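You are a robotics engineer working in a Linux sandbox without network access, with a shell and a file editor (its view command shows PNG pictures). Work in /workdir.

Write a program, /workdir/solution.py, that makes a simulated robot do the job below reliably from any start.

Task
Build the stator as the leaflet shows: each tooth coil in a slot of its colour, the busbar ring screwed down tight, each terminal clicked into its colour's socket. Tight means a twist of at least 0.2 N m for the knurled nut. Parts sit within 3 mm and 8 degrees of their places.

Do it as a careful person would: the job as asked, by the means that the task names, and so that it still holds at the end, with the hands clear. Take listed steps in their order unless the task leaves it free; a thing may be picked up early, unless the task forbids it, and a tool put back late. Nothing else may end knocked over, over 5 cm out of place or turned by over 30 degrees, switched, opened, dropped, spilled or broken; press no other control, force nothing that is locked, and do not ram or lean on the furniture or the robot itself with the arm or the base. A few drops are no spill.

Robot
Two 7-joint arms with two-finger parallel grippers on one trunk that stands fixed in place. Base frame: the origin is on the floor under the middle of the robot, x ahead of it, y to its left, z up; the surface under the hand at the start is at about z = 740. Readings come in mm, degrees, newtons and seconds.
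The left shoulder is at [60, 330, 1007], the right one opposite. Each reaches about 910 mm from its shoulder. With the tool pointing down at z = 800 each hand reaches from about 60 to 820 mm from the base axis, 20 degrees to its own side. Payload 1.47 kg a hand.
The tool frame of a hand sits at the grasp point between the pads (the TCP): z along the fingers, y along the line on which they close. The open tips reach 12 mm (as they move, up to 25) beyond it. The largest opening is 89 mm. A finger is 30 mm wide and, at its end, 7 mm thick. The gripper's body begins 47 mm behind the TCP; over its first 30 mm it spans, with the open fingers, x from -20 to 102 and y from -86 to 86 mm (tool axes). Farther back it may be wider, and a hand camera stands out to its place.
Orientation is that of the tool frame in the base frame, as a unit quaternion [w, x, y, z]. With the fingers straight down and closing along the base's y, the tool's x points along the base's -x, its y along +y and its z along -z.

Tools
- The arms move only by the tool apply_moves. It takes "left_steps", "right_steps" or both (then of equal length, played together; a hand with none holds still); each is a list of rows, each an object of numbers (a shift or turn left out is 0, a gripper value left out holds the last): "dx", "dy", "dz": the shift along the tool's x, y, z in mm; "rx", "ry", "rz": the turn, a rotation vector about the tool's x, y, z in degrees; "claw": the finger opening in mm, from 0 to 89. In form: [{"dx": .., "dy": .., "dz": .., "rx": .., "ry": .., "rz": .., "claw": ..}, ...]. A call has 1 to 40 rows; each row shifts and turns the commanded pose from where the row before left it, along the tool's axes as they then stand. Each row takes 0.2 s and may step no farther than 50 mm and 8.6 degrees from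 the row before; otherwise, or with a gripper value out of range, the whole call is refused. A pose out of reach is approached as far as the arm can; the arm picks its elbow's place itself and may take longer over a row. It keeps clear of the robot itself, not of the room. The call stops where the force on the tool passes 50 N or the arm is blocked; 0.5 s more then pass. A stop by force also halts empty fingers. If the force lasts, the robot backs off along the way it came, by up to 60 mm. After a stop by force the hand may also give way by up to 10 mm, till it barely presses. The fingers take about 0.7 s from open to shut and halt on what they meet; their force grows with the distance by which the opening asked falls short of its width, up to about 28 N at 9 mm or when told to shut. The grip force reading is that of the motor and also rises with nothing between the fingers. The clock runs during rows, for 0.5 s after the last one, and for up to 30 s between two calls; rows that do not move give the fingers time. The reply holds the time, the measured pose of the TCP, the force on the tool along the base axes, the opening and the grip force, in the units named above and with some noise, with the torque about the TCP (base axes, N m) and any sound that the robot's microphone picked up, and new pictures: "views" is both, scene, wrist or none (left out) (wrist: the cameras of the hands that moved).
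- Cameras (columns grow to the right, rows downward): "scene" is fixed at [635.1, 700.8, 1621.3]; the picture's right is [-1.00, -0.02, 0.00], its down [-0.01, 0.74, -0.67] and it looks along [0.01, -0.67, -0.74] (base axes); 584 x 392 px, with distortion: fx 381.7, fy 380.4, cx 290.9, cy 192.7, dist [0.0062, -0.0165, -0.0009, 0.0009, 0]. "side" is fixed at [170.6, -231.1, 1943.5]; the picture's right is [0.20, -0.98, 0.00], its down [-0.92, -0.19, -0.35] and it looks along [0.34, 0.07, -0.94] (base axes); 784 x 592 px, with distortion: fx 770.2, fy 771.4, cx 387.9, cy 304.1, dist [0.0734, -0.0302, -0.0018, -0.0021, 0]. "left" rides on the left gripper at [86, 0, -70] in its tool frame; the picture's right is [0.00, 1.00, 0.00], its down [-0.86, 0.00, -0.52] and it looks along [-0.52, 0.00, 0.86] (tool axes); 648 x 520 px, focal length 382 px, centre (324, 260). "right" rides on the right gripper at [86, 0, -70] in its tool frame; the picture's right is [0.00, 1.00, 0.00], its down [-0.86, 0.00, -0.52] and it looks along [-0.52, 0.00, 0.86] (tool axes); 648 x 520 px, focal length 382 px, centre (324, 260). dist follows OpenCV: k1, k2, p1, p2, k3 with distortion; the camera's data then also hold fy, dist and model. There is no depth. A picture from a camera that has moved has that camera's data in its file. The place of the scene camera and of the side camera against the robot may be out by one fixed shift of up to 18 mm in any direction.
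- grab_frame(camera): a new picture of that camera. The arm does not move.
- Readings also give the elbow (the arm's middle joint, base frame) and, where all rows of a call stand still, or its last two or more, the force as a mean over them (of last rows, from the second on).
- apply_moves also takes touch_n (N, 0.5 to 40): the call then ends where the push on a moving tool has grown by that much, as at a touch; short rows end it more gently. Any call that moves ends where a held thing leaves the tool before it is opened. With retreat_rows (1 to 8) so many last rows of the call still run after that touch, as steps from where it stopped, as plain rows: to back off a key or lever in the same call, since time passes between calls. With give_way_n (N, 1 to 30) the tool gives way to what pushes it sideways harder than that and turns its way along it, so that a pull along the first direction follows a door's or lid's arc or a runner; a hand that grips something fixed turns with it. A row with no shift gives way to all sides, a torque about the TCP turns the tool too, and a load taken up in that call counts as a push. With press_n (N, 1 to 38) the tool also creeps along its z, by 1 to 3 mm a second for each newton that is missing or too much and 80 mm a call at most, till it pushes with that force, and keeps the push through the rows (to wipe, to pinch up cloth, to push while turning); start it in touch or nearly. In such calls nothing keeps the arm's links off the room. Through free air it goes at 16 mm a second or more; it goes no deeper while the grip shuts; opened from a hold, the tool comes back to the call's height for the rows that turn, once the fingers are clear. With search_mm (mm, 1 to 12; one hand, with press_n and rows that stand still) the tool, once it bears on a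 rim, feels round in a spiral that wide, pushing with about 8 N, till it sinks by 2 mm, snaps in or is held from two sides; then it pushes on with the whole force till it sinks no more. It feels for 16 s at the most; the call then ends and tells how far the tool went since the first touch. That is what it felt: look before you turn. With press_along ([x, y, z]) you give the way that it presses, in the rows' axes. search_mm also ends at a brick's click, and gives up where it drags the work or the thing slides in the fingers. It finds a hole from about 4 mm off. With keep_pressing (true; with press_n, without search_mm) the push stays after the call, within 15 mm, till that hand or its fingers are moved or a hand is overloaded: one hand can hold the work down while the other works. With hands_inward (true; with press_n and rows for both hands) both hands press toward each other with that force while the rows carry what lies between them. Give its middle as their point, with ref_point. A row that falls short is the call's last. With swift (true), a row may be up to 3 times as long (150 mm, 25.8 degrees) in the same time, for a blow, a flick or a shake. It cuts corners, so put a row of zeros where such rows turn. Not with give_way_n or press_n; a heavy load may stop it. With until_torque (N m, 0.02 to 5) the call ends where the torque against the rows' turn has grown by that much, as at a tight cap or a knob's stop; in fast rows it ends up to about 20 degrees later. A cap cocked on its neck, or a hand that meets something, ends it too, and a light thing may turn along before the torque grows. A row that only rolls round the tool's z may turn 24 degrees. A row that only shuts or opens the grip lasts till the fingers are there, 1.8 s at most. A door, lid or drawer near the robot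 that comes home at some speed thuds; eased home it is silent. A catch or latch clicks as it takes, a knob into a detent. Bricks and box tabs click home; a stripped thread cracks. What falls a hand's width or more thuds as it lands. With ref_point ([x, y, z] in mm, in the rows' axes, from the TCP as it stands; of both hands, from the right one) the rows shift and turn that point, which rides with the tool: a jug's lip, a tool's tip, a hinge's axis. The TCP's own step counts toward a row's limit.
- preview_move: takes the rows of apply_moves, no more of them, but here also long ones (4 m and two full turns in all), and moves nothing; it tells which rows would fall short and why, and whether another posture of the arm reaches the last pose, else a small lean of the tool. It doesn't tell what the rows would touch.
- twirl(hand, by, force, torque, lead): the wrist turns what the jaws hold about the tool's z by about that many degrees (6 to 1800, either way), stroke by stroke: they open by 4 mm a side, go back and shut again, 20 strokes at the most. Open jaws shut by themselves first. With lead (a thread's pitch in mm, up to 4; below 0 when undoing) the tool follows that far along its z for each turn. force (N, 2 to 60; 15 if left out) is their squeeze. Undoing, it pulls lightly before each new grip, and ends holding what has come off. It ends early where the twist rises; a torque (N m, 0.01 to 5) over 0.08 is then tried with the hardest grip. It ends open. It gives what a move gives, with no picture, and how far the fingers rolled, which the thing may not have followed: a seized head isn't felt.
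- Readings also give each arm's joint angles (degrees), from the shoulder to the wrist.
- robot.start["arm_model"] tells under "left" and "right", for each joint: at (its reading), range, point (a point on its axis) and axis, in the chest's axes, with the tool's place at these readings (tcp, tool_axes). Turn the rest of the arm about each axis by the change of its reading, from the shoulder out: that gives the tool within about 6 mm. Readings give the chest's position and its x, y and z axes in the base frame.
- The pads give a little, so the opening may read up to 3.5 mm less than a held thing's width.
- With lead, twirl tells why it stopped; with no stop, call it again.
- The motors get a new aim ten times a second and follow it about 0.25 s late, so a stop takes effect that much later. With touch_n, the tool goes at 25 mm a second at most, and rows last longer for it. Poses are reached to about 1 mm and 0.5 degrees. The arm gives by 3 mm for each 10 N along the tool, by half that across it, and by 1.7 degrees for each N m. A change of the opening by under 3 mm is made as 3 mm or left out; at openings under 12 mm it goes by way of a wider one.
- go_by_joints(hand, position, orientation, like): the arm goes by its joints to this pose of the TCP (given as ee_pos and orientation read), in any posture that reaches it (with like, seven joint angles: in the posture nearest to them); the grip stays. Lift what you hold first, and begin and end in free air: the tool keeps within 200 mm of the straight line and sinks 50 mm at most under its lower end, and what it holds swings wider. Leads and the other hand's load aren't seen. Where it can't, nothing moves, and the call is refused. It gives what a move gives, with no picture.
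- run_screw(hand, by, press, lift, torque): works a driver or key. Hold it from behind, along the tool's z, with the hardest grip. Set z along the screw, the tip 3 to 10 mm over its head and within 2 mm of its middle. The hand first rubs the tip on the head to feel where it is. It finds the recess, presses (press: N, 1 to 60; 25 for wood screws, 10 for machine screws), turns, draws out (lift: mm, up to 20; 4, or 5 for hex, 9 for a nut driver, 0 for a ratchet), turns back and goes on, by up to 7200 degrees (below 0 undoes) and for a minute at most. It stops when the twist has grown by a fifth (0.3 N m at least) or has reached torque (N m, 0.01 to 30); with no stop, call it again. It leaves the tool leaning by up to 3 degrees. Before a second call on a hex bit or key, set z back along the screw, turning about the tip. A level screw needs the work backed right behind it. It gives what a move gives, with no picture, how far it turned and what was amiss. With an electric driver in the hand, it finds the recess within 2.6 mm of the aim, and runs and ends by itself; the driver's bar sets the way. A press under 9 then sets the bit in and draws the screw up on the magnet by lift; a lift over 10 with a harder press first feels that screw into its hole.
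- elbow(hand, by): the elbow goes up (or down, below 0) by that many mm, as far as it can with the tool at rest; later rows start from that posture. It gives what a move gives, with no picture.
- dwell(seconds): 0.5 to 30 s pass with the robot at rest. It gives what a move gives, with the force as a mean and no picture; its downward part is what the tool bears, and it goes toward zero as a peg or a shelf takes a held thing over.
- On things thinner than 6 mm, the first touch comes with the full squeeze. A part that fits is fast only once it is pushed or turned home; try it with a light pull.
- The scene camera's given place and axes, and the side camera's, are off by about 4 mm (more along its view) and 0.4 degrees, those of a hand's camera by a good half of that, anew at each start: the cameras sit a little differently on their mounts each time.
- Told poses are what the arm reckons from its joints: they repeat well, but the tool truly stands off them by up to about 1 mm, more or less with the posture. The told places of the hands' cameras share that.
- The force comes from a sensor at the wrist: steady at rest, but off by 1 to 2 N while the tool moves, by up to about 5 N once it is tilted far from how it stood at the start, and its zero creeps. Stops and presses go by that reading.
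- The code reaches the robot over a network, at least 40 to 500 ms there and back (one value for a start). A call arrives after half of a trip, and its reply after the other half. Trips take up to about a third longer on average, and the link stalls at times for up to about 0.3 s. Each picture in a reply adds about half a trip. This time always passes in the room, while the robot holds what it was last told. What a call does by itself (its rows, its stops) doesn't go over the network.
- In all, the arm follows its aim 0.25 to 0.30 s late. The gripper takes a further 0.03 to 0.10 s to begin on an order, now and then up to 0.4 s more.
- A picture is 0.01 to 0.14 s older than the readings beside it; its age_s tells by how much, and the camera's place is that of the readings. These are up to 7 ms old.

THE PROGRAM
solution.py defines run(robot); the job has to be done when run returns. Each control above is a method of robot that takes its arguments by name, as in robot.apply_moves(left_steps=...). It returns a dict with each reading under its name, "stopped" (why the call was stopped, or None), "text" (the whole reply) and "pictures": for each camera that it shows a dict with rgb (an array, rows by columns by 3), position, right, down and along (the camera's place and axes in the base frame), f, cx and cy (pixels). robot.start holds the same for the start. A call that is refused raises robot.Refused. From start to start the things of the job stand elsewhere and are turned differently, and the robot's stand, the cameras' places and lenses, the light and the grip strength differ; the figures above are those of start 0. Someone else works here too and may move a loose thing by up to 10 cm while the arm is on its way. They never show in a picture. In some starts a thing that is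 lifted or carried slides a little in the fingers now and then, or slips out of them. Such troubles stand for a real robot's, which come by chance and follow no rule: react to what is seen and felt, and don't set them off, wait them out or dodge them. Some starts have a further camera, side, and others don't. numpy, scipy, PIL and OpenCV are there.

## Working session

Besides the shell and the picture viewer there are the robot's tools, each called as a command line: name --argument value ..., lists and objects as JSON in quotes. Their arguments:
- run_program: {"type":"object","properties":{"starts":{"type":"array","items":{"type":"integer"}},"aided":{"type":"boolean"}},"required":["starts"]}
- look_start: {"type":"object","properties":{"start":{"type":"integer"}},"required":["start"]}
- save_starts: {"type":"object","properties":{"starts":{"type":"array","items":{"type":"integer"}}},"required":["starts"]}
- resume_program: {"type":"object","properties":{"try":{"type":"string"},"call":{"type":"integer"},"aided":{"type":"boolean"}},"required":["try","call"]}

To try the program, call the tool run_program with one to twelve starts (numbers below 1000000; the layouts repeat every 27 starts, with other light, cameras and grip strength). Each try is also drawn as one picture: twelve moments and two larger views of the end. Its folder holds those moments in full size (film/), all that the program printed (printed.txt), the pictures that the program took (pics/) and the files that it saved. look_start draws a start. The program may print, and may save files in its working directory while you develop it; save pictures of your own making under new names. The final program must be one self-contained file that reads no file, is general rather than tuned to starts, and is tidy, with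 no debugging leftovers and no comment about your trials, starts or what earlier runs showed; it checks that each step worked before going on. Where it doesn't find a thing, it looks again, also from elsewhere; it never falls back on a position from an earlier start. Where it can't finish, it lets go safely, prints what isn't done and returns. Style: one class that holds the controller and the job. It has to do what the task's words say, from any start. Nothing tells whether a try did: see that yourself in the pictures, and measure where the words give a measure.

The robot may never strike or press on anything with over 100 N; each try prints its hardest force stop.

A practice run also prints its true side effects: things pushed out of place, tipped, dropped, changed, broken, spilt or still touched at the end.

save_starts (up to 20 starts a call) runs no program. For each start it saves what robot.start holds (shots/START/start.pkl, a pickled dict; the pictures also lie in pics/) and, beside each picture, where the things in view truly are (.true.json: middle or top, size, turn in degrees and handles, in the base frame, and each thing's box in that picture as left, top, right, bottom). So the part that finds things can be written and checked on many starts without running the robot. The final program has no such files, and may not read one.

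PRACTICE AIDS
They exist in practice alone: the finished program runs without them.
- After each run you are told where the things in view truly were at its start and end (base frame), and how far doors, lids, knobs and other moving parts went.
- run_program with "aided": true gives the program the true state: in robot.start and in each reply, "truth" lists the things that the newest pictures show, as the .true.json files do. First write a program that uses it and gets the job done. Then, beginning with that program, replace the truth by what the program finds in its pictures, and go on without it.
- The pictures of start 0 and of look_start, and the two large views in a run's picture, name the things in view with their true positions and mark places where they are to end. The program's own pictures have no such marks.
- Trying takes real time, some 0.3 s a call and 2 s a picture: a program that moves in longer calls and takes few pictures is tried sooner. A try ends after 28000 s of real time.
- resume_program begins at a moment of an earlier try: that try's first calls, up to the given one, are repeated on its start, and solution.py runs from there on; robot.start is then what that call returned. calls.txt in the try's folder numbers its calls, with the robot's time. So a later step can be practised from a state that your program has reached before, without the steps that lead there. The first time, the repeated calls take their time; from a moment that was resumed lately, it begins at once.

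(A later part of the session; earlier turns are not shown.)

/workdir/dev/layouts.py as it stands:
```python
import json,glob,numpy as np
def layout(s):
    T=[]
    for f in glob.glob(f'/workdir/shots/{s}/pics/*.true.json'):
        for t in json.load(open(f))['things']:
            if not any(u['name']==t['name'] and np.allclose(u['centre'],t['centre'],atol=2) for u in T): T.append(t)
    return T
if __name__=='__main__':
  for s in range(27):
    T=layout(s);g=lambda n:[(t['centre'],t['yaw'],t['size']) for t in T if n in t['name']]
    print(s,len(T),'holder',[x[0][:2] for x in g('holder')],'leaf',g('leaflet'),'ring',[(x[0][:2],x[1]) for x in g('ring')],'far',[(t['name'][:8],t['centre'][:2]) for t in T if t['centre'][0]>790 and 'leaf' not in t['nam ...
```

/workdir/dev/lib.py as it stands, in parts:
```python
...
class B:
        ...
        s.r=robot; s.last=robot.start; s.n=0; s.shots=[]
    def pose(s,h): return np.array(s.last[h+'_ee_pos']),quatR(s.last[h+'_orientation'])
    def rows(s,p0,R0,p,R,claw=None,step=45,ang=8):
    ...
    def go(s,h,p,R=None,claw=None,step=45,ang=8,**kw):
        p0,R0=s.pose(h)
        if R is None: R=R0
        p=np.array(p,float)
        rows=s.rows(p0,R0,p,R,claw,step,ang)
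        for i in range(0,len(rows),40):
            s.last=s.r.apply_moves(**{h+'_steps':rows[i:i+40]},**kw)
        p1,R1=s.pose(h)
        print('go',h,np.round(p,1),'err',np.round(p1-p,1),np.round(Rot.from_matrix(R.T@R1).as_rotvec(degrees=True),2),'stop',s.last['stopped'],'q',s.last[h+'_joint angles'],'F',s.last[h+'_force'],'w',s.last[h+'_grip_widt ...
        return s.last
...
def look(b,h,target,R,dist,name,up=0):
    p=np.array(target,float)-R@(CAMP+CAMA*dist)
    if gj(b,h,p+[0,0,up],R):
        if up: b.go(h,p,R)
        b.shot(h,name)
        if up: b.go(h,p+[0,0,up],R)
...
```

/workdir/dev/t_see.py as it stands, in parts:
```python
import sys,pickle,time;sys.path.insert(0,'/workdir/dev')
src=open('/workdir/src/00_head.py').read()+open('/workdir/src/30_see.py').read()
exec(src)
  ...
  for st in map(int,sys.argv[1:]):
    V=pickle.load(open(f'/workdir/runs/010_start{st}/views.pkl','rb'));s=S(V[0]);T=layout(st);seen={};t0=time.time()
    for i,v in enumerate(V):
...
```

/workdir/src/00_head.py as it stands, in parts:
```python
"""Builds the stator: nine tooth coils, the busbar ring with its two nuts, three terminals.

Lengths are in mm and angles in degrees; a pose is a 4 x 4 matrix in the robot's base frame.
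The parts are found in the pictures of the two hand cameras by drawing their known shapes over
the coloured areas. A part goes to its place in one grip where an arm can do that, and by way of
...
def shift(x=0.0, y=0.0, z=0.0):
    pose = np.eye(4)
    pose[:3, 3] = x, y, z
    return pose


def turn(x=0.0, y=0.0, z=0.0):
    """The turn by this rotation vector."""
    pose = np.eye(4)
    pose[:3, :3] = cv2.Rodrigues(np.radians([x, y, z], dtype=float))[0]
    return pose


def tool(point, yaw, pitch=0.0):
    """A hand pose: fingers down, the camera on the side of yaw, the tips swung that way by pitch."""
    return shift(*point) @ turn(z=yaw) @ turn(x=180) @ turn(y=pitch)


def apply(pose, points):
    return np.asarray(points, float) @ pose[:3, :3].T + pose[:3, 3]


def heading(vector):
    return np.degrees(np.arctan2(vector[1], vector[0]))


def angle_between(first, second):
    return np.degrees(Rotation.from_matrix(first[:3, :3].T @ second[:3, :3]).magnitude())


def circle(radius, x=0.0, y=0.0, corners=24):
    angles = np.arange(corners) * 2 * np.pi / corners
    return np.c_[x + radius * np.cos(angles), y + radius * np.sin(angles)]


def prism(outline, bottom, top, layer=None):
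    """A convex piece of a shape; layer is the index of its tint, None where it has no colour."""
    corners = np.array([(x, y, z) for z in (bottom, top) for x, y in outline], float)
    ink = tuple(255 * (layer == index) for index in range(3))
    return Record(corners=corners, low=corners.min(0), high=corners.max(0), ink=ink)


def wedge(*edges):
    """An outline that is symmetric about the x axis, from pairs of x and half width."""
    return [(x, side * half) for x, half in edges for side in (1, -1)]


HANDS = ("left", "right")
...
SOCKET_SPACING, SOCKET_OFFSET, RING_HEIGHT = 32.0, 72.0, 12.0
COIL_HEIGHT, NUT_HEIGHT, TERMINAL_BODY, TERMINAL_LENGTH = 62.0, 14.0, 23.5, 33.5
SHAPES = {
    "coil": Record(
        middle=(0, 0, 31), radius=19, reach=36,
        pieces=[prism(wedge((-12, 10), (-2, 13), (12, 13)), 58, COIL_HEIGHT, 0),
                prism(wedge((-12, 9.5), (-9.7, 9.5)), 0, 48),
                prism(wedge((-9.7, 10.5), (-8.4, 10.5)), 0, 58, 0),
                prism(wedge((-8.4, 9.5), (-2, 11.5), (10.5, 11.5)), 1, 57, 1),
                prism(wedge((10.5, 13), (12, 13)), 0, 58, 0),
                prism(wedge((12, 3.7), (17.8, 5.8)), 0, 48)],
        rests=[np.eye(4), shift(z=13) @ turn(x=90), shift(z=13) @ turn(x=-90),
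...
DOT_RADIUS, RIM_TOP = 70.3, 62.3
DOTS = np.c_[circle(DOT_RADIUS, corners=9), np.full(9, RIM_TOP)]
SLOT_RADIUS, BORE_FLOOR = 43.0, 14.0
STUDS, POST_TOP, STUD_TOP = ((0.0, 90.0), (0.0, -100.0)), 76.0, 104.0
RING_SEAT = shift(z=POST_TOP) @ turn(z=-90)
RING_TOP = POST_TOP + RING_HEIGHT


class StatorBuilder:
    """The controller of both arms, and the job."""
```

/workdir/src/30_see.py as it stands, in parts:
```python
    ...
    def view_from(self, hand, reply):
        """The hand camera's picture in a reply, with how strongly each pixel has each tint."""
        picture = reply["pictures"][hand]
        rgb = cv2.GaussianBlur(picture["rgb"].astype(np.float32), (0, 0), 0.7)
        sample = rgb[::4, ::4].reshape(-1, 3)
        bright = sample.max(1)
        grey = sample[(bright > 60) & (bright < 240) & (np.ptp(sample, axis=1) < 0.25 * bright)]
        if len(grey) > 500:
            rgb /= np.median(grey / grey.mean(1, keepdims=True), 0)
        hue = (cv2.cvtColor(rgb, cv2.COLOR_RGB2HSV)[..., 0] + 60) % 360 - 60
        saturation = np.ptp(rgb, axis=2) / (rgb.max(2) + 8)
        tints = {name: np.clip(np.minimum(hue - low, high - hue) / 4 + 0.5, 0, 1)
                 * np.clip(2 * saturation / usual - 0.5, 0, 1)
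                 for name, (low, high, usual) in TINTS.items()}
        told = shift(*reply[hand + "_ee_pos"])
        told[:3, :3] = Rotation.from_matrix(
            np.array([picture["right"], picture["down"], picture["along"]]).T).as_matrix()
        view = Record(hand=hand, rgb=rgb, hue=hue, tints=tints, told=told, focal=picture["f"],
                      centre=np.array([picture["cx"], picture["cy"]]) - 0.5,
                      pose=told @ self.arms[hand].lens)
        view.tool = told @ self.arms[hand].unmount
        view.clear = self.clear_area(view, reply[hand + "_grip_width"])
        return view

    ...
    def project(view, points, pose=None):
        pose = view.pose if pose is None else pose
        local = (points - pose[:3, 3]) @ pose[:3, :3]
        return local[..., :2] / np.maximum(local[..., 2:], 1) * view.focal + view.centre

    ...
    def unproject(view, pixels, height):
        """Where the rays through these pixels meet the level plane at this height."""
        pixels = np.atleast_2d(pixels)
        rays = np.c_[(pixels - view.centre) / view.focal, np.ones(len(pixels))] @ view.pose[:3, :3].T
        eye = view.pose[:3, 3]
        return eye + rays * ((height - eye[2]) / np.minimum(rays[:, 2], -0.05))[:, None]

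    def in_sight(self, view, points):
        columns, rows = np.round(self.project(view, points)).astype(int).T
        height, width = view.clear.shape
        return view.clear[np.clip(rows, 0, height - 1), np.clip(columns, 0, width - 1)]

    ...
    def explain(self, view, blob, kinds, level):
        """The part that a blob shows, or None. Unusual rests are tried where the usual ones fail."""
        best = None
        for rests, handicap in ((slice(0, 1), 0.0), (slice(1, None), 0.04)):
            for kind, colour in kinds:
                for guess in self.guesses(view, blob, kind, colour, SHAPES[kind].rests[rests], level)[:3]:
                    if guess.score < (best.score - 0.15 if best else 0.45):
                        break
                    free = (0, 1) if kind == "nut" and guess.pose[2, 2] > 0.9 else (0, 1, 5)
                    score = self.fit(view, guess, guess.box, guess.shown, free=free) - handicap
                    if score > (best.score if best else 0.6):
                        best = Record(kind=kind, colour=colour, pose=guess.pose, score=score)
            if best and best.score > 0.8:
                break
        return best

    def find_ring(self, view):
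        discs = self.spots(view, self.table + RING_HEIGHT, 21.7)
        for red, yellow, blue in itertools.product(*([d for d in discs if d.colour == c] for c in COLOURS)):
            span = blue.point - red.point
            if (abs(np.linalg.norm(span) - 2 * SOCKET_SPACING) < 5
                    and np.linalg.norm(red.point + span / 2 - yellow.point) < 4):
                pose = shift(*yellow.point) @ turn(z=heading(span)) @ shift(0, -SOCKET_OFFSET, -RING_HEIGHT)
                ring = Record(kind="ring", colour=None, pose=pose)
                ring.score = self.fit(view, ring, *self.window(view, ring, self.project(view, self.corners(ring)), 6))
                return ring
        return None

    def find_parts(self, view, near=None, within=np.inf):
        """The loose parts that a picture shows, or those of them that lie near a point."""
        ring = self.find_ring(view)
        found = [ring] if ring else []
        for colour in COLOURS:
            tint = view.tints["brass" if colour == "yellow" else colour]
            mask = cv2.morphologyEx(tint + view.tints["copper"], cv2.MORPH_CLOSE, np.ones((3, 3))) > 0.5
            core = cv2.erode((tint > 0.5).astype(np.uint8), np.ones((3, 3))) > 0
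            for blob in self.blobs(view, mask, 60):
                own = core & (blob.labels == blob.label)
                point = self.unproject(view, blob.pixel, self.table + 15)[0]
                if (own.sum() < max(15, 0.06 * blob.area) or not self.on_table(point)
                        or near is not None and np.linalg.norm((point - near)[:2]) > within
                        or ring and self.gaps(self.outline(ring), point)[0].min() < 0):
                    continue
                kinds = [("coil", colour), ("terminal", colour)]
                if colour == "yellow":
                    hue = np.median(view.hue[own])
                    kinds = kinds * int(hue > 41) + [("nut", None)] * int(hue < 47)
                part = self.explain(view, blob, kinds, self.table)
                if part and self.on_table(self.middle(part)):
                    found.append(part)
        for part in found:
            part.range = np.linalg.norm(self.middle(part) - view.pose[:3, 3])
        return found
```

View /workdir/tmp/m.png

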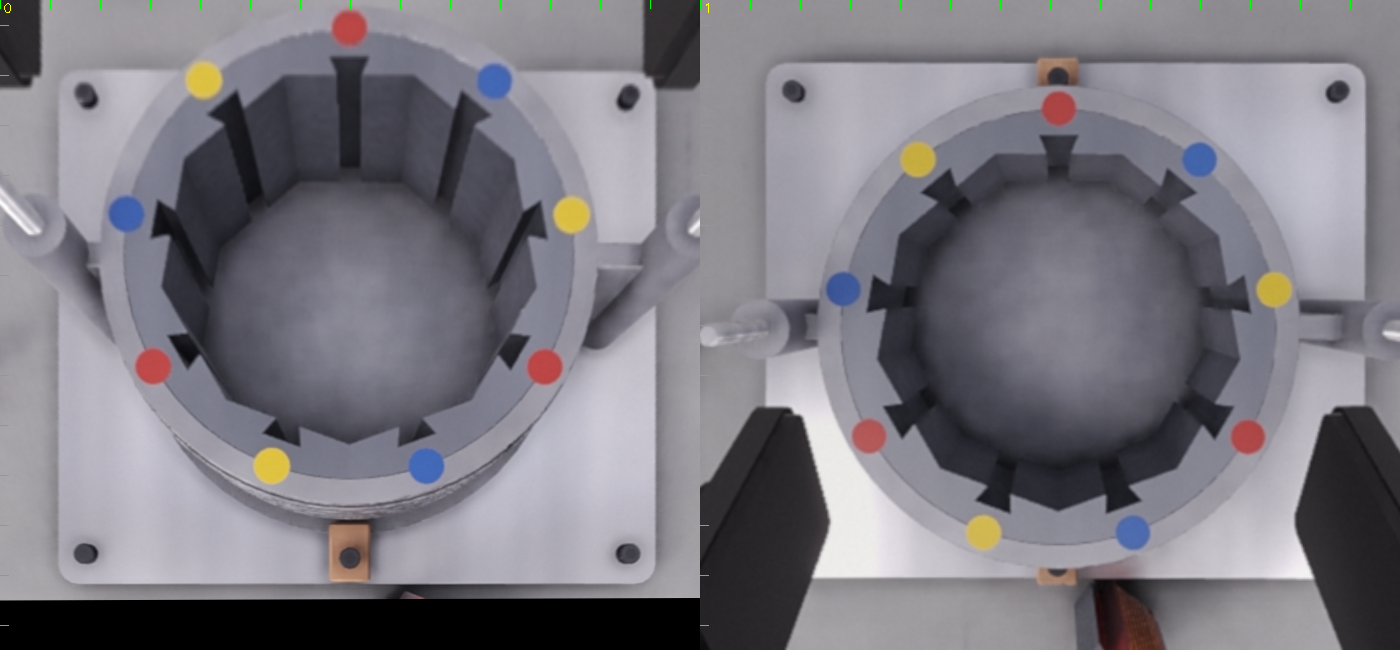

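```bash
cd /workdir; python3 - <<'E'
import re
p='src/00_head.py';s=open(p).read()
s=s.replace('''def prism(outline, bottom, top, layer=None):
    """A convex piece of a shape; layer is the index of its tint, None where it has no colour."""
    corners = np.array([(x, y, z) for z in (bottom, top) for x, y in outline], float)
    ink = tuple(255 * (layer == index) for index in range(3))
''','''def prism(outline, bottom, top, layer=None, strength=1.0):
    """A convex piece of a shape; layer is the index of its tint, None where it has no colour."""
    corners = np.array([(x, y, z) for z in (bottom, top) for x, y in outline], float)
    ink = tuple(255 * strength * (layer == index) for index in range(3))
''')
s=s.replace('''prism(wedge((-8.4, 9.5), (-2, 11.5), (10.5, 11.5)), 1, 57, 1),''','''prism(wedge((-8.4, 10), (-2, 11.8), (10.5, 11.8)), 4.5, 56, 1),''')
s=s.replace('''prism(wedge((12, 3.7), (17.8, 5.8)), 0, 48)],''','''prism(wedge((12, 3.7), (16.5, 5.3)), 0, 48, 0, 0.5),
                prism(wedge((16.5, 5.3), (17.8, 5.8)), 0, 48)],''')
s=s.replace('''RING_TOP = POST_TOP + RING_HEIGHT
''','''RING_TOP = POST_TOP + RING_HEIGHT
THREAD_START, THREAD_PITCH = RING_TOP + 7.0, 1.0
NUT_TORQUE, CLICK_FORCE = 0.3, 21.0

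NOMINAL_TABLE = 740.0
CARRY_HEIGHT = 126.0    # over the table; nothing but the leaflet is taller
WIDE_OPEN = 89.0
ARM_REACH = 641.0       # from the shoulder to the wrist, with the elbow still a little bent
''')
open(p,'w').write(s)
E
cat > src/10_arm.py <<'E'
    def __init__(self, robot):
        self.robot, self.reply = robot, robot.start
        self.arms = {hand: self.read_arm(hand) for hand in HANDS}
        self.table = NOMINAL_TABLE
        self.housing = None
        self.slot_colours = []
        self.furniture = []     # outlines of the leaflet and the terminal holder
        self.parts = []         # the loose parts, as last seen
        self.places = []        # where each part belongs, in the leaflet's order

    # ------------------------------------------------------------------ the arms' geometry

    def read_arm(self, hand):
        start = self.robot.start
        model, picture = start["arm_model"][hand], start["pictures"][hand]
        chest, tcp, camera = shift(*start["chest position"]), shift(*model["tcp"]), np.eye(4)
        for pose, axes in ((chest, start["chest axes"]), (tcp, model["tool_axes"]),
                           (camera, [picture["right"], picture["down"], picture["along"]])):
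            pose[:3, :3] = Rotation.from_matrix(np.array(axes).T).as_matrix()
        axes = np.array(model["axis"]) @ chest[:3, :3].T
        points, aim = apply(chest, model["point"]), self.measured(hand)
        unmount = np.eye(4)
        unmount[:3, :3] = camera[:3, :3].T @ (chest @ tcp)[:3, :3]
        return Record(at=np.array(model["at"]), limits=np.array(model["range"]), points=points,
                      axes=axes / np.linalg.norm(axes, axis=1)[:, None], tcp=chest @ tcp,
                      shoulder=points[0], side=np.sign(points[0, 1]), aim=aim, unmount=unmount,
                      lens=shift(*camera[:3, :3].T @ (picture["position"] - aim[:3, 3])),
                      housing=None, load=None, parked=False)

    def forward(self, hand, joints):
        """For rows of joint angles: the tool's poses, and a point on each joint's axis and that axis."""
        arm = self.arms[hand]
        poses, points, axes = np.tile(np.eye(4), (len(joints), 1, 1)), [], []
        for point, axis, change in zip(arm.points, arm.axes, np.radians(joints - arm.at).T):
            points.append(poses[:, :3, :3] @ point + poses[:, :3, 3])
            axes.append(poses[:, :3, :3] @ axis)
            step = np.tile(np.eye(4), (len(joints), 1, 1))
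            step[:, :3, :3] = Rotation.from_rotvec(change[:, None] * axis).as_matrix()
            step[:, :3, 3] = point - step[:, :3, :3] @ point
            poses = poses @ step
        return poses @ arm.tcp, np.stack(points, 1), np.stack(axes, 1)

    def inverse(self, hand, poses, like=None):
        """Elbow-up joint angles for these poses, and a cost for each: infinite where out of reach."""
        arm = self.arms[hand]
        if like is None:
            wrists = poses[:, :3, 3] - 247 * poses[:, :3, 2] - arm.shoulder
            joints = np.tile([0.0, 15, 0, 100, 0, 65, 0], (len(poses), 1))
            joints[:, 0] = heading(wrists.T) * arm.axes[0, 2]
            now, _, axes = self.forward(hand, joints)
            offsets = Rotation.from_matrix(now[:, :3, :3].transpose(0, 2, 1) @ poses[:, :3, :3]).as_quat()
            sense = np.sign(axes[0, 6] @ now[0, :3, 2])
            joints[:, 6] = sense * np.degrees(2 * np.arctan2(offsets[:, 2], offsets[:, 3]))
        else:
            joints = np.array(like, float)
            joints[:, 2] = 0
        moving = [0, 1, 3, 4, 5, 6]
        for _ in range(16):
            now, points, axes = self.forward(hand, joints)
            spin = Rotation.from_matrix(poses[:, :3, :3] @ now[:, :3, :3].transpose(0, 2, 1)).as_rotvec()
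            error = np.c_[poses[:, :3, 3] - now[:, :3, 3], 200 * spin]
            slopes = np.concatenate([np.cross(axes, now[:, None, :3, 3] - points), 200 * axes], 2)[:, moving]
            step = np.degrees(np.linalg.solve(slopes @ slopes.transpose(0, 2, 1) + 30 * np.eye(6),
                                              slopes @ error[..., None])[..., 0])
            joints[:, moving] += step * np.minimum(1, 20 / (np.abs(step).max(1, keepdims=True) + 1e-9))
        if like is None:
            joints[:, 6] = (joints[:, 6] + 180) % 360 - 180
        spare = np.minimum(joints - arm.limits[:, 0], arm.limits[:, 1] - joints).min(1)
        slack = ARM_REACH - np.linalg.norm(points[:, 5] - arm.shoulder, axis=1)
        reached = ((np.linalg.norm(error, axis=1) < 0.5) & (spare > 6) & (slack > 0) & (joints[:, 5] > 12)
                   & (joints[:, 1] > -60) & (np.abs(joints[:, 4]) < 110) & (points[:, 5:, 0].min(1) > 200))
        cost = (np.maximum(0, 1 - spare / 25) + np.maximum(0, 1 - slack / 20)
                + np.maximum(0, 1 - joints[:, 5] / 35) + np.abs(joints[:, 6]) / 400)
        return joints, np.where(reached, cost, np.inf)

    @staticmethod
    def fingertip(opening):
        """How far the fingertips reach past the tool's grasp point."""
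        return np.sqrt(55.0 ** 2 - (opening / 2 - 8.93) ** 2) - 30.04

    def finger_points(self, *openings):
        """Points on the fingers' edges in the tool's frame, at each of these openings."""
        return np.array([(x, side * (opening / 2 + y), self.fingertip(opening) - back)
                         for opening in openings for side in (1, -1) for y, back, span in (
                             (0, 0, 5), (7, 0, 5), (12.5, 8, 5), (0, 9, 2), (7, 9, 2), (0, 18, 2),
                             (12.5, 18, 3), (0, 28, 2), (12.5, 28, 3))
                         for x in np.linspace(-15, 15, span)])

    def hand_balls(self, *openings):
        """Balls (x, y, z, radius) in the tool's frame that together cover the hand and its camera."""
        half = max(openings) / 2
        balls = [(0, side * y, z, radius) for side in (1, -1) for y, z, radius in (
            (half + 12, -22, 17), (half + 20, -42, 18), (34, -66, 24), (20, -110, 38))]
        balls += [(0, 0, -70, 25), (-41, 0, -90, 20), (-41, 0, -110, 20), (50, 0, -76, 20),
                  (84, 0, -72, 25), (0, 0, -160, 52), (0, 0, -205, 52), (0, 0, -250, 55)]
        fingers = self.finger_points(*openings)
        return np.vstack([np.c_[fingers, np.zeros(len(fingers))], balls])

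    # ------------------------------------------------------------------ what is in the way

    @staticmethod
    def block(pose, half_x, half_y, radius, top):
        """An obstacle that stands on the table: a rectangle round a pose, grown by a radius."""
        return [pose[0, 3], pose[1, 3], np.radians(heading(pose[:3, 0])), half_x, half_y, radius, top]

    def outline(self, part, margin=3.0):
        top = self.corners(part)[:, 2].max() + margin / 3
        if part.kind == "ring":
            return [self.block(part.pose, 0, 0, 58 + margin, top),
                    self.block(part.pose @ shift(5), 95, 0, 13 + margin, top),
                    self.block(part.pose @ shift(0, 68), 46, 18, margin, top)]
        points = self.corners(part)[:, :2].astype(np.float32)
        centre, (length, width), yaw = cv2.minAreaRect(points)
        if part.kind != "coil" and abs(part.pose[2, 2]) > 0.9:
            return [self.block(shift(*centre), 0, 0, length / 2 + margin, top)]
        return [self.block(shift(*centre) @ turn(z=yaw), length / 2, width / 2, margin, top)]

    def fixture(self):
        """The outlines of the housing and of what is fitted to it so far; its plate comes first."""
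        housing, level = self.housing, self.table
        rows = [self.block(housing @ shift(0, -4), 104, 121, 3, level + 21),
                self.block(housing, 0, 0, 80, level + RIM_TOP + 1),
                self.block(housing, 0, 0, 57, level + POST_TOP)]
        for stud in STUDS:
            rows += [self.block(housing @ shift(*stud), 0, 0, 11, level + POST_TOP),
                     self.block(housing @ shift(*stud), 0, 0, 6, level + STUD_TOP + 2)]
        for place in self.places:
            if place.filled and place.kind != "coil":
                rows += self.outline(Record(kind=place.kind, pose=housing @ place.pose), 1.0)
        return rows

    def obstacles(self, without=None):
        rows = self.furniture + (self.fixture() if self.housing is not None else [])
        return rows + [row for part in self.parts if part is not without for row in self.outline(part)]

    @staticmethod
    def gaps(rows, points):
        """How far each point lies beside each obstacle (below zero: within it), and how far over it."""
        x, y, yaw, half_x, half_y, radius, top = np.array(rows, float).reshape(-1, 7).T
        east, north = points[..., :1] - x, points[..., 1:2] - y
        along = np.abs(east * np.cos(yaw) + north * np.sin(yaw)) - half_x
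        across = np.abs(north * np.cos(yaw) - east * np.sin(yaw)) - half_y
        beside = np.hypot(np.maximum(along, 0), np.maximum(across, 0)) + np.minimum(np.maximum(along, across), 0)
        return beside - radius, points[..., 2:] - top

    def clearance(self, poses, balls, rows, floor):
        """For each tool pose, the least room that these balls keep from the obstacles and a floor."""
        centres = np.einsum("nij,bj->nbi", poses[:, :3, :3], balls[:, :3]) + poses[:, None, :3, 3]
        beside, above = self.gaps(rows, centres)
        room = np.where((beside > 0) & (above > 0), np.hypot(beside, above), np.maximum(beside, above))
        return (np.minimum(room.min(2, initial=np.inf), centres[..., 2] - floor) - balls[:, 3]).min(1)

    def on_table(self, point):
        """Whether a point lies on the bench, off the housing and the furniture."""
        rows = self.furniture + self.fixture()[:1]
        return abs(point[1] - self.housing[1, 3]) < 650 and self.gaps(rows, point)[0].min() > -3

E
cat > src/20_move.py <<'E'
    # ------------------------------------------------------------------ moving

    def measured(self, hand):
        pose = shift(*self.reply[hand + "_ee_pos"])
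        pose[:3, :3] = Rotation.from_quat(np.roll(self.reply[hand + "_orientation"], -1)).as_matrix()
        return pose

    def opening(self, hand):
        return self.reply[hand + "_grip_width"]

    def check_load(self, hand):
        arm = self.arms[hand]
        if arm.load and self.opening(hand) < arm.load.width - 4:
            kind, arm.load = arm.load.kind, None
            raise RuntimeError(f"the {kind} slipped out of the fingers")

    def play(self, hand, rows, **options):
        self.arms[hand].parked = False
        self.reply = self.robot.apply_moves(**{hand + "_steps": rows}, **options)
        return not self.reply["stopped"]

    def line(self, hand, goal, step=30.0, claw=None, touch=None):
        """Moves the tool straight to a pose. With touch, tells whether it got there without one."""
        arm = self.arms[hand]
        start, way = arm.aim, goal[:3, 3] - arm.aim[:3, 3]
        spin = Rotation.from_matrix(start[:3, :3].T @ goal[:3, :3]).as_rotvec(degrees=True)
        count = int(min(40, max(1, np.ceil(np.linalg.norm(way) / step), np.ceil(np.linalg.norm(spin) / 7))))
        rows = [dict(zip(("dx", "dy", "dz", "rx", "ry", "rz"), map(float, np.r_[
            (start @ turn(*spin * index / count))[:3, :3].T @ way, spin] / count))) for index in range(count)]
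        if claw is not None:
            rows[0]["claw"] = float(claw)
        arrived = self.play(hand, rows, **({"touch_n": touch} if touch else {}))
        if arrived:
            arm.aim = goal
        elif "on the row's line" in self.reply["stopped"]:
            share = (self.measured(hand)[:3, 3] - start[:3, 3]) @ way / (way @ way + 1e-9)
            arm.aim = shift(*way * (share - 1)) @ goal
        else:
            arm.aim = self.measured(hand)
        self.check_load(hand)
        if not arrived and not touch:
            raise RuntimeError(f"the {hand} hand was stopped on its way")
        return arrived

    def rise(self, hand, height, **options):
        return self.line(hand, shift(z=height) @ self.arms[hand].aim, **options)

    def lower(self, hand, goal, touch=4.0, step=4.0):
        """Goes gently to a pose till something is felt; returns by how much the tool ends over it."""
        arrived = self.line(hand, goal, step=step, touch=touch)
        return 0.0 if arrived else self.measured(hand)[2, 3] - goal[2, 3]

    def set_claw(self, hand, opening):
        self.play(hand, [{"claw": float(opening)}])

    def push_down(self, hand, force, search=None):
        """Presses straight down with this force, after feeling round for a hole if search is given."""
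        arm = self.arms[hand]
        options = {"search_mm": search} if search else {}
        self.play(hand, [{"dz": 0.0}] * 10, press_n=force, press_along=[float(-v) for v in arm.aim[2, :3]],
                  **options)
        arm.aim = self.measured(hand)
        self.check_load(hand)

    def carried_balls(self, hand):
        balls, load = self.hand_balls(self.opening(hand)), self.arms[hand].load
        if load:
            shape = SHAPES[load.kind]
            points = (np.array([(*point, 0) for point in circle(shape.reach, corners=12)]) if load.kind == "ring"
                      else self.corners(Record(kind=load.kind, pose=np.eye(4)))[::3])
            balls = np.vstack([balls, np.c_[apply(np.linalg.inv(load.grip), points), np.zeros(len(points))]])
        return balls

    def rise_clear(self, hand):
        """Lifts the hand, with whatever it holds, to the carrying height."""
        height = -self.clearance(self.arms[hand].aim[None], self.carried_balls(hand), [], self.table + CARRY_HEIGHT)[0]
        if height > 1:
            self.rise(hand, height)

    def route(self, hand, start, end, depth=3):
        """Postures that lead from one to another with the hand kept at the carrying height."""
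        path = np.linspace(start, end, 13)
        poses = self.forward(hand, path)[0]
        room = self.clearance(poses, self.carried_balls(hand), self.furniture, self.table + CARRY_HEIGHT)
        lack = min(room[0], room[-1], 0) - room.min()
        if depth == 0 or lack < 3 and np.abs(end - start).max() < 100:
            return [end]
        joints, cost = self.inverse(hand, (shift(z=lack + 10) @ poses[6])[None], path[6:7])
        middle = joints[0] if np.isfinite(cost[0]) else path[6] - (0, 3 + lack / 8, 0, 0, 0, 0, 0)
        return self.route(hand, start, middle, depth - 1) + self.route(hand, middle, end, depth - 1)

    def swing(self, hand, joints, depth=2):
        """Goes to a posture by the joints, in halves where the whole way is refused."""
        arm = self.arms[hand]
        pose = self.forward(hand, joints[None])[0][0]
        try:
            self.reply = self.robot.go_by_joints(
                hand=hand, position=pose[:3, 3].tolist(), like=joints.tolist(),
                orientation=np.roll(Rotation.from_matrix(pose[:3, :3]).as_quat(), 1).tolist())
        except self.robot.Refused as refusal:
            if depth == 0:
                raise RuntimeError(f"the {hand} arm finds no way: {refusal}") from None
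            self.swing(hand, (joints + self.reply[hand + "_joint angles"]) / 2, depth - 1)
            return self.swing(hand, joints, depth - 1)
        arm.parked, arm.aim = False, self.measured(hand) if self.reply["stopped"] else pose
        self.check_load(hand)
        if self.reply["stopped"]:
            raise RuntimeError(f"the {hand} arm was stopped on its way")

    def travel(self, hand, goal):
        """Brings the hand through free air to a pose at the carrying height or over it."""
        joints, cost = self.inverse(hand, goal[None])
        if np.isinf(cost[0]):
            raise RuntimeError(f"a pose is out of the {hand} arm's reach")
        self.rise_clear(hand)
        for posture in self.route(hand, np.array(self.reply[hand + "_joint angles"]), joints[0]):
            self.swing(hand, posture)

    def park(self, hand):
        arm = self.arms[hand]
        if not arm.parked:
            self.travel(hand, tool(arm.shoulder + (320, 230 * arm.side, 80), 35 * arm.side))
            arm.parked = True

    def work_with(self, hand):
        """Takes the other arm out of the way."""
        self.park(HANDS[1 - HANDS.index(hand)])

E
cat > src/40_find.py <<'E'
    # ------------------------------------------------------------------ finding things

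    def snap(self, hand):
        self.play(hand, [{"dz": 0.0}], views="wrist")
        self.check_load(hand)
        return self.view_from(hand, self.reply)

    def aimed(self, hand, point, yaw, pitch, distance):
        """The tool pose that has a point in the middle of the hand's picture, this far off."""
        arm, pose = self.arms[hand], tool((0, 0, 0), yaw, pitch)
        centre = apply(pose @ np.linalg.inv(arm.unmount) @ arm.lens, (0, 0, distance))
        return shift(*(point - centre)) @ pose

    def look_from(self, hand, pose):
        self.work_with(hand)
        self.travel(hand, pose)
        if self.opening(hand) < WIDE_OPEN - 5:
            self.set_claw(hand, WIDE_OPEN)
        return self.snap(hand)

    def viewpoints(self, hand, point, distance, slants):
        """Those poses that the arm can take for a look at a point, from pairs of yaw and pitch."""
        outward = heading(point - self.arms[hand].shoulder)
        poses = np.array([self.aimed(hand, point, outward + yaw, pitch, distance) for yaw, pitch in slants])
        room = self.clearance(poses, self.hand_balls(WIDE_OPEN), self.furniture, self.table + CARRY_HEIGHT)
        return poses[np.isfinite(self.inverse(hand, poses)[1]) & (room > 0)]

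    def look_at(self, point, distance=330.0, attempt=0):
        """A view of a point by the nearer hand; each attempt gives another one."""
        slants = [(0, 10), (70, 10), (-70, 10), (0, 31), (50, 31), (-50, 31), (0, 50), (130, 0), (-130, 0)]
        for hand in sorted(HANDS, key=lambda hand: np.linalg.norm(point - self.arms[hand].shoulder)):
            poses = self.viewpoints(hand, point, distance, slants)
            if len(poses):
                return self.look_from(hand, poses[attempt % len(poses)])
        raise RuntimeError("neither camera gets a view of the spot")

    def survey(self, attempt=0):
        """Views of the whole bench from high up; each attempt takes them from other places."""
        ahead, aside = ((0, 0), (-45, 90), (45, -90))[attempt % 3]
        views = []
        for hand in HANDS:
            side = self.arms[hand].side
            for x, y, pitch in ((700, 450, 31), (410, 450, 20), (410, 150, 20), (700, 150, 31)):
                point = np.array([x + ahead, side * (y + aside), self.table])
                views.append(self.look_from(hand, self.aimed(hand, point, 0, pitch, 470)))
        return views

    def find_housing(self, views):
        """Sets the housing's pose and its slots' colours from the nine dots on its rim."""
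        dots = [dot for view in views for dot in self.spots(view, self.table + RIM_TOP, 11.0)]
        points = np.array([dot.point for dot in dots]).reshape(-1, 3)
        chord, best = np.linalg.norm(DOTS[1] - DOTS[0]), (0, None, None)
        for first, second in itertools.permutations(points, 2):
            if abs(np.linalg.norm(second - first) - chord) < 5:
                yaw = heading(second - first) - heading(DOTS[1] - DOTS[0])
                pose = shift(*first) @ turn(z=yaw) @ shift(*-DOTS[0]) @ turn(z=-40 * round(yaw / 40))
                near = np.linalg.norm(apply(pose, DOTS)[:, None] - points, axis=2) < 10
                if near.any(1).all() and near.sum() > best[0]:
                    best = near.sum(), pose, near
        if best[0]:
            self.housing = best[1]
            self.slot_colours = [max(COLOURS, key=lambda colour: sum(
                dot.colour == colour for dot in itertools.compress(dots, row))) for row in best[2]]
        return sorted(self.slot_colours) == sorted(COLOURS * 3)

    def find_furniture(self, views):
        """Sets the outlines of the two pale things: the terminal holder and the leaning leaflet."""
        holder, paper = [], []
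        for view in views:
            level = view.rgb.mean(2)
            warmth = (view.rgb[..., 0] - view.rgb[..., 2]) / (level + 1)
            pale = (level > 1.08 * np.median(level[view.clear])) & (warmth > 0.035) & (warmth < 0.3)
            pale = cv2.morphologyEx(pale.astype(np.uint8), cv2.MORPH_OPEN, np.ones((5, 5)))
            for contour in cv2.findContours(pale, cv2.RETR_EXTERNAL, cv2.CHAIN_APPROX_NONE)[0]:
                top = self.unproject(view, contour[:, 0], self.table + 15)[:, :2]
                centre, size, yaw = cv2.minAreaRect(top.astype(np.float32))
                ahead, aside = centre - self.housing[:2, 3]
                if np.allclose(sorted(size), (44, 130), atol=7) and np.hypot(ahead, aside) > 160:
                    holder = [self.block(shift(*centre) @ turn(z=yaw), size[0] / 2, size[1] / 2, 6, self.table + 17)]
                elif min(size) > 90 and ahead > 150 and abs(aside) < 400:
                    paper.extend(self.unproject(view, contour[:, 0], self.table)[:, :2])
        self.furniture = holder + (self.leaflet_outline(np.array(paper, np.float32)) if paper else [])
        return bool(paper)

    def leaflet_outline(self, points):
        """Steps that cover the leaflet, whose foot is the long near edge of its shadow on the table."""
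        hull = cv2.convexHull(points)[:, 0]
        start, end = max(zip(hull, np.roll(hull, 1, 0)), key=lambda edge: (
            abs(edge[1][1] - edge[0][1]) - 2 * max(edge[0][0], edge[1][0])))
        frame = shift(*start) @ turn(z=(heading(end - start) + 180) % 180 - 90)
        local = apply(np.linalg.inv(frame), np.c_[points, np.zeros(len(points))])
        foot = local[local[:, 0] < 8, 1]
        middle, half = (foot.max() + foot.min()) / 2, np.ptp(foot) / 2
        return [self.block(frame @ shift(100 + back / 2, middle), 100 - back / 2, half, 4, self.table + 40 + 1.8 * back)
                for back in range(0, 140, 20)]

    def dot_sightings(self, view, housing, within):
        """Pairs of a rim dot's number and the spot in the picture that shows it."""
        spots = self.spots(view, housing[2, 3] + RIM_TOP, 11.0)
        return [(index, spot) for index, point in enumerate(apply(housing, DOTS)) for spot in spots
                if spot.colour == self.slot_colours[index] and np.linalg.norm(spot.point - point) < within]

    def calibrate(self, hand):
        """Fits the camera's mounting, and the housing's pose as this arm reckons it, to the rim's dots."""
        arm = self.arms[hand]
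        poses = self.viewpoints(hand, apply(self.housing, (0, 0, RIM_TOP)), 245,
                                [(-150, -12), (-80, 12), (0, 35), (0, 0), (80, 12), (150, -12)])
        views = [self.look_from(hand, pose) for pose in poses]
        sightings = [(view, index, spot.pixel) for view in views
                     for index, spot in self.dot_sightings(view, self.housing, 14)]
        if len(sightings) < 18:
            raise RuntimeError(f"the {hand} camera sees too little of the housing's dots")

        def unpack(values):
            return (arm.lens @ shift(*values[:3]) @ turn(*values[3:6]),
                    self.housing @ shift(*values[6:9]) @ turn(z=values[9]))

        def misses(values):
            lens, housing = unpack(values)
            return np.concatenate([self.project(view, apply(housing, DOTS[index]), view.told @ lens) - pixel
                                   for view, index, pixel in sightings] + [values[:3] / 8, values[3:6]])

        arm.lens, arm.housing = unpack(least_squares(misses, np.zeros(10), loss="soft_l1", f_scale=0.5).x)
        self.housing, self.table = arm.housing, arm.housing[2, 3]

    def note(self, views, near=None, within=np.inf):
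        """Brings the list of loose parts up to date with these views, or with a patch of them."""
        def telling(part, view):
            ray = self.middle(part) - view.pose[:3, 3]
            return part.score + 0.3 * min(np.hypot(*ray[:2]) / -ray[2], 0.5) - np.linalg.norm(ray) / 1500

        def expected(part):
            return ((near is None or np.linalg.norm((self.middle(part) - near)[:2]) < within - 15)
                    and any(self.in_sight(view, self.corners(part)).all() for view in views))

        found = [(telling(part, view), part) for view in views for part in self.find_parts(view, near, within)]
        found.sort(key=lambda entry: (entry[1].kind != "ring", -entry[0]))
        kept = []
        for part in [part for _, part in found] + [part for part in self.parts if not expected(part)]:
            if not any(other.kind == part.kind == "ring" or self.gaps(self.outline(other), self.middle(part))[0].min() < 4
                       for other in kept):
                kept.append(part)
        self.parts = kept

    def get_bearings(self):
        """Finds the housing, the furniture and the loose parts, and calibrates both cameras."""
        for hand in HANDS:
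            self.park(hand)
        views = []
        for attempt in range(3):
            views += self.survey(attempt)
            if self.find_housing(views) and self.find_furniture(views):
                break
        if sorted(self.slot_colours) != sorted(COLOURS * 3):
            raise RuntimeError("the housing is not to be seen")
        for hand in HANDS[::-1]:
            self.calibrate(hand)
        for view in views:
            view.pose = view.told @ self.arms[view.hand].lens
        self.find_furniture(views)
        self.note(views)

E
cat > src/50_plan.py <<'E'
    # ------------------------------------------------------------------ choosing grips

    @staticmethod
    def pinches(part):
        """Where the pads can close on a part: the point between them, the line that they close
        along, the width there, and the pitches of the hand at which the part can then be fitted."""
        upright, gentle = abs(part.pose[2, 2]) > 0.9, (0, 12, -12, 24, -24)
        if part.kind == "coil":
            return ([((0, 0, 0), 0, 24.3, gentle), ((3, 0, 0), 90, 26, ())] if upright
                    else [((2.9, 0, 33), 0, 29.8, ()), ((0, 0, 33), 90, 26, ())])
        if part.kind == "ring":
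            return [((0, 60.2, 0), 90, 50.8, gentle[:3])] + [
                (apply(turn(z=way), (46.4, 0, 0)), way, 23, ()) for way in range(214, 330, 28)]
        if part.kind == "nut":
            return [((0, 0, 7), way, 25.6, gentle[:3] if upright else ()) for way in range(0, 180, 18)]
        return [((0, 0, 2.7), 90, 14.8, () if upright else (55, -55)), ((0, 0, 12), 90, 14.8, ()),
                ((0, 0, TERMINAL_LENGTH / 2), None, TERMINAL_LENGTH, ())]

    @staticmethod
    def pad_pose(point, yaw, pitch, bite, opening):
        """The tool pose whose lowest pad corner is level with a point, and whose pads are centred
        over that point where they are bite higher."""
        slope = np.radians(max(abs(pitch), 1e-3))
        centre = (min(30 * np.cos(slope), bite / np.tan(slope)) - bite * np.tan(slope)) / 2
        side = 1 if pitch >= 0 else -1
        corner = apply(shift(*point) @ turn(z=yaw), (-side * centre, 0, 0))
        return tool(corner, yaw, pitch) @ shift(15 * side, 0, -StatorBuilder.fingertip(opening))

    def grips(self, part):
        """The ways to take a part from where it lies, each with the tool's pose in the part's frame."""
        tall = part.kind == "coil" and part.pose[2, 2] > 0.9
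        height, bite = (50.5, 11.5) if tall else (1.6, 10.5 if part.kind == "ring" else 6.3)
        found = []
        for point, way, width, fitting in self.pinches(part):
            closing = part.pose[:3, :3] @ ((0, 0, 1) if way is None else turn(z=way)[:3, 0])
            if abs(closing[2]) > 0.1:
                continue
            x, y, _ = apply(part.pose, point)
            pitches = fitting if 55 in fitting else (0, 12, -12, 24, -24, 36, -36, 46)
            for yaw, pitch in itertools.product(heading(closing) + np.array([90, -90]), pitches):
                pose = self.pad_pose((x, y, part.level + height), yaw, pitch, bite, width)
                if 55 in fitting and (pitch < 0 or pose[:3, 2] @ part.pose[:3, 2] < 0):
                    continue
                found.append(Record(pose=np.linalg.inv(part.pose) @ pose, width=width, opening=width + 13,
                                    fits=pitch in fitting,
                                    cost=abs(pitch) / 16 * (55 not in fitting) + 0.5 * (not fitting)))
        return found

    def judge(self, hand, poses, lifts, grip, rows):
        """The cost of working at each tool pose, coming down onto it from lifts higher."""
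        highs = poses.copy()
        highs[:, 2, 3] += lifts
        joints, cost = self.inverse(hand, highs)
        left = np.flatnonzero(np.isfinite(cost))
        if len(left):
            balls = self.hand_balls(grip.width, grip.opening)
            room = self.clearance(poses[left], balls, rows, self.table)
            sideways = self.clearance(poses[left], balls, rows, -np.inf)
            cost[left] += (self.inverse(hand, poses[left], joints[left])[1]
                           + np.where(room > 0, np.maximum(0, 1 - sideways / 10), np.inf))
        return cost

    def pick_costs(self, hand, part, grips):
        rows, costs = self.obstacles(without=part), np.zeros(len(grips))
        for width in {grip.width for grip in grips}:
            alike = [index for index, grip in enumerate(grips) if grip.width == width]
            poses = np.array([part.pose @ grips[index].pose for index in alike])
            costs[alike] = self.judge(hand, poses, CARRY_HEIGHT, grips[alike[0]], rows)
        return costs + [grip.cost for grip in grips]

    def letting_go(self, kind, seat, grip):
        """The tool pose at which a part is let go. A coil slides down the last of its slot alone,
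        as the fingers have to stay over its neighbours."""
        pose = seat @ grip.pose
        if kind == "coil":
            lowest = apply(pose, self.finger_points(grip.width))[:, 2].min()
            return shift(z=seat[2, 3] + COIL_HEIGHT + 2 - lowest) @ pose
        return shift(z=THREAD_START - RING_TOP) @ pose if kind == "nut" else pose

    def best_seat(self, hand, grip, places):
        """The cheapest way for a hand with this grip to fill one of these places: cost, place, spin."""
        kind = places[0].kind
        options = [(place, spin) for place in places
                   for spin in (range(0, 360, 15) if kind in ("nut", "terminal") else [0])]
        seats = [self.housing @ place.pose @ turn(z=spin) for place, spin in options]
        poses = np.array([self.letting_go(kind, seat, grip) for seat in seats])
        lifts = self.lift_over(kind, poses, grip)
        costs = self.judge(hand, poses, lifts, Record(width=grip.width, opening=grip.width + 8), self.obstacles())
        return (costs.min(), *options[costs.argmin()])

    def lift_over(self, kind, poses, grip):
        """How much higher than these poses a hand with a part in it is at the carrying height."""
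        points = apply(np.linalg.inv(grip.pose), self.corners(Record(kind=kind, pose=np.eye(4))))
        balls = np.vstack([self.hand_balls(grip.width), np.c_[points, np.zeros(len(points))]])
        depth = RING_HEIGHT if kind == "ring" else 0
        return depth - self.clearance(poses, balls, [], self.table + CARRY_HEIGHT)

    def ways_to_take(self, part):
        """The grips with which either hand can take a part, as (cost, hand, grip), cheapest first."""
        grips = self.grips(part)
        ways = [(cost, hand, grip) for hand in HANDS
                for cost, grip in zip(self.pick_costs(hand, part, grips), grips) if np.isfinite(cost)]
        return sorted(ways, key=lambda way: way[0])

    def direct_plan(self, part, ways, places):
        best = None
        for cost, hand, grip in ways:
            if grip.fits and (best is None or cost < best.cost - 0.5):
                more, place, spin = self.best_seat(hand, grip, places)
                if np.isfinite(more) and (best is None or cost + more < best.cost):
                    best = Record(cost=cost + more, part=part, hand=hand, grip=grip, place=place, spin=spin)
        return best

    def free_spots(self, part):
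        """Points of the table with room for this part, those on its way to the housing first."""
        spots = np.array([(x, y, self.table) for x in range(390, 760, 45) for y in range(-500, 501, 50)])
        room = self.gaps(self.obstacles(without=part), spots)[0].min(1) - SHAPES[part.kind].reach
        detour = sum(np.linalg.norm(spots - end, axis=1) for end in (self.middle(part), self.housing[:3, 3]))
        order = np.argsort(detour + 4 * np.maximum(0, 45 - room))
        return spots[order][(room > 15)[order] & (np.abs(spots[order, 1] - self.housing[1, 3]) < 500)]

    def setting_down(self, kind, rests, grip):
        """The tool poses that set a part down in these rests; higher where a finger is in the way."""
        poses = rests @ grip.pose
        sunk = -self.clearance(poses, self.hand_balls(grip.width, grip.opening), [], self.table + 1)
        poses[:, 2, 3] += np.clip(sunk, 0, 0 if kind == "coil" else 10)
        return poses

    def staging_plan(self, part, ways, places):
        """A plan to move a part to a spot and turn from which it can be fitted, or None."""
        shape = SHAPES[part.kind]
        rest = shape.rests[0] @ np.eye(4)
        rest[:2, 3] -= apply(rest, shape.middle)[:2]
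        model = Record(kind=part.kind, pose=shift(z=self.table) @ rest, level=self.table)
        finals = sorted(((grip.cost + self.best_seat(hand, grip, places)[0], hand, grip) for hand in HANDS
                         for grip in [grip for grip in self.grips(model) if grip.fits][:10]), key=lambda way: way[0])
        finals = [way for way in finals if np.isfinite(way[0])][:6]
        ways = [way for way in ways if (rest @ way[2].pose)[2, 2] < -0.55]
        ways = [way for hand in HANDS for way in [way for way in ways if way[1] == hand][:6]]
        rows, spots = self.obstacles(without=part), self.free_spots(part)
        for first in range(0, len(spots) if finals and ways else 0, 12):
            rests = np.array([shift(*spot) @ turn(z=yaw) @ rest for spot in spots[first:first + 12]
                              for yaw in range(0, 360, 30)])
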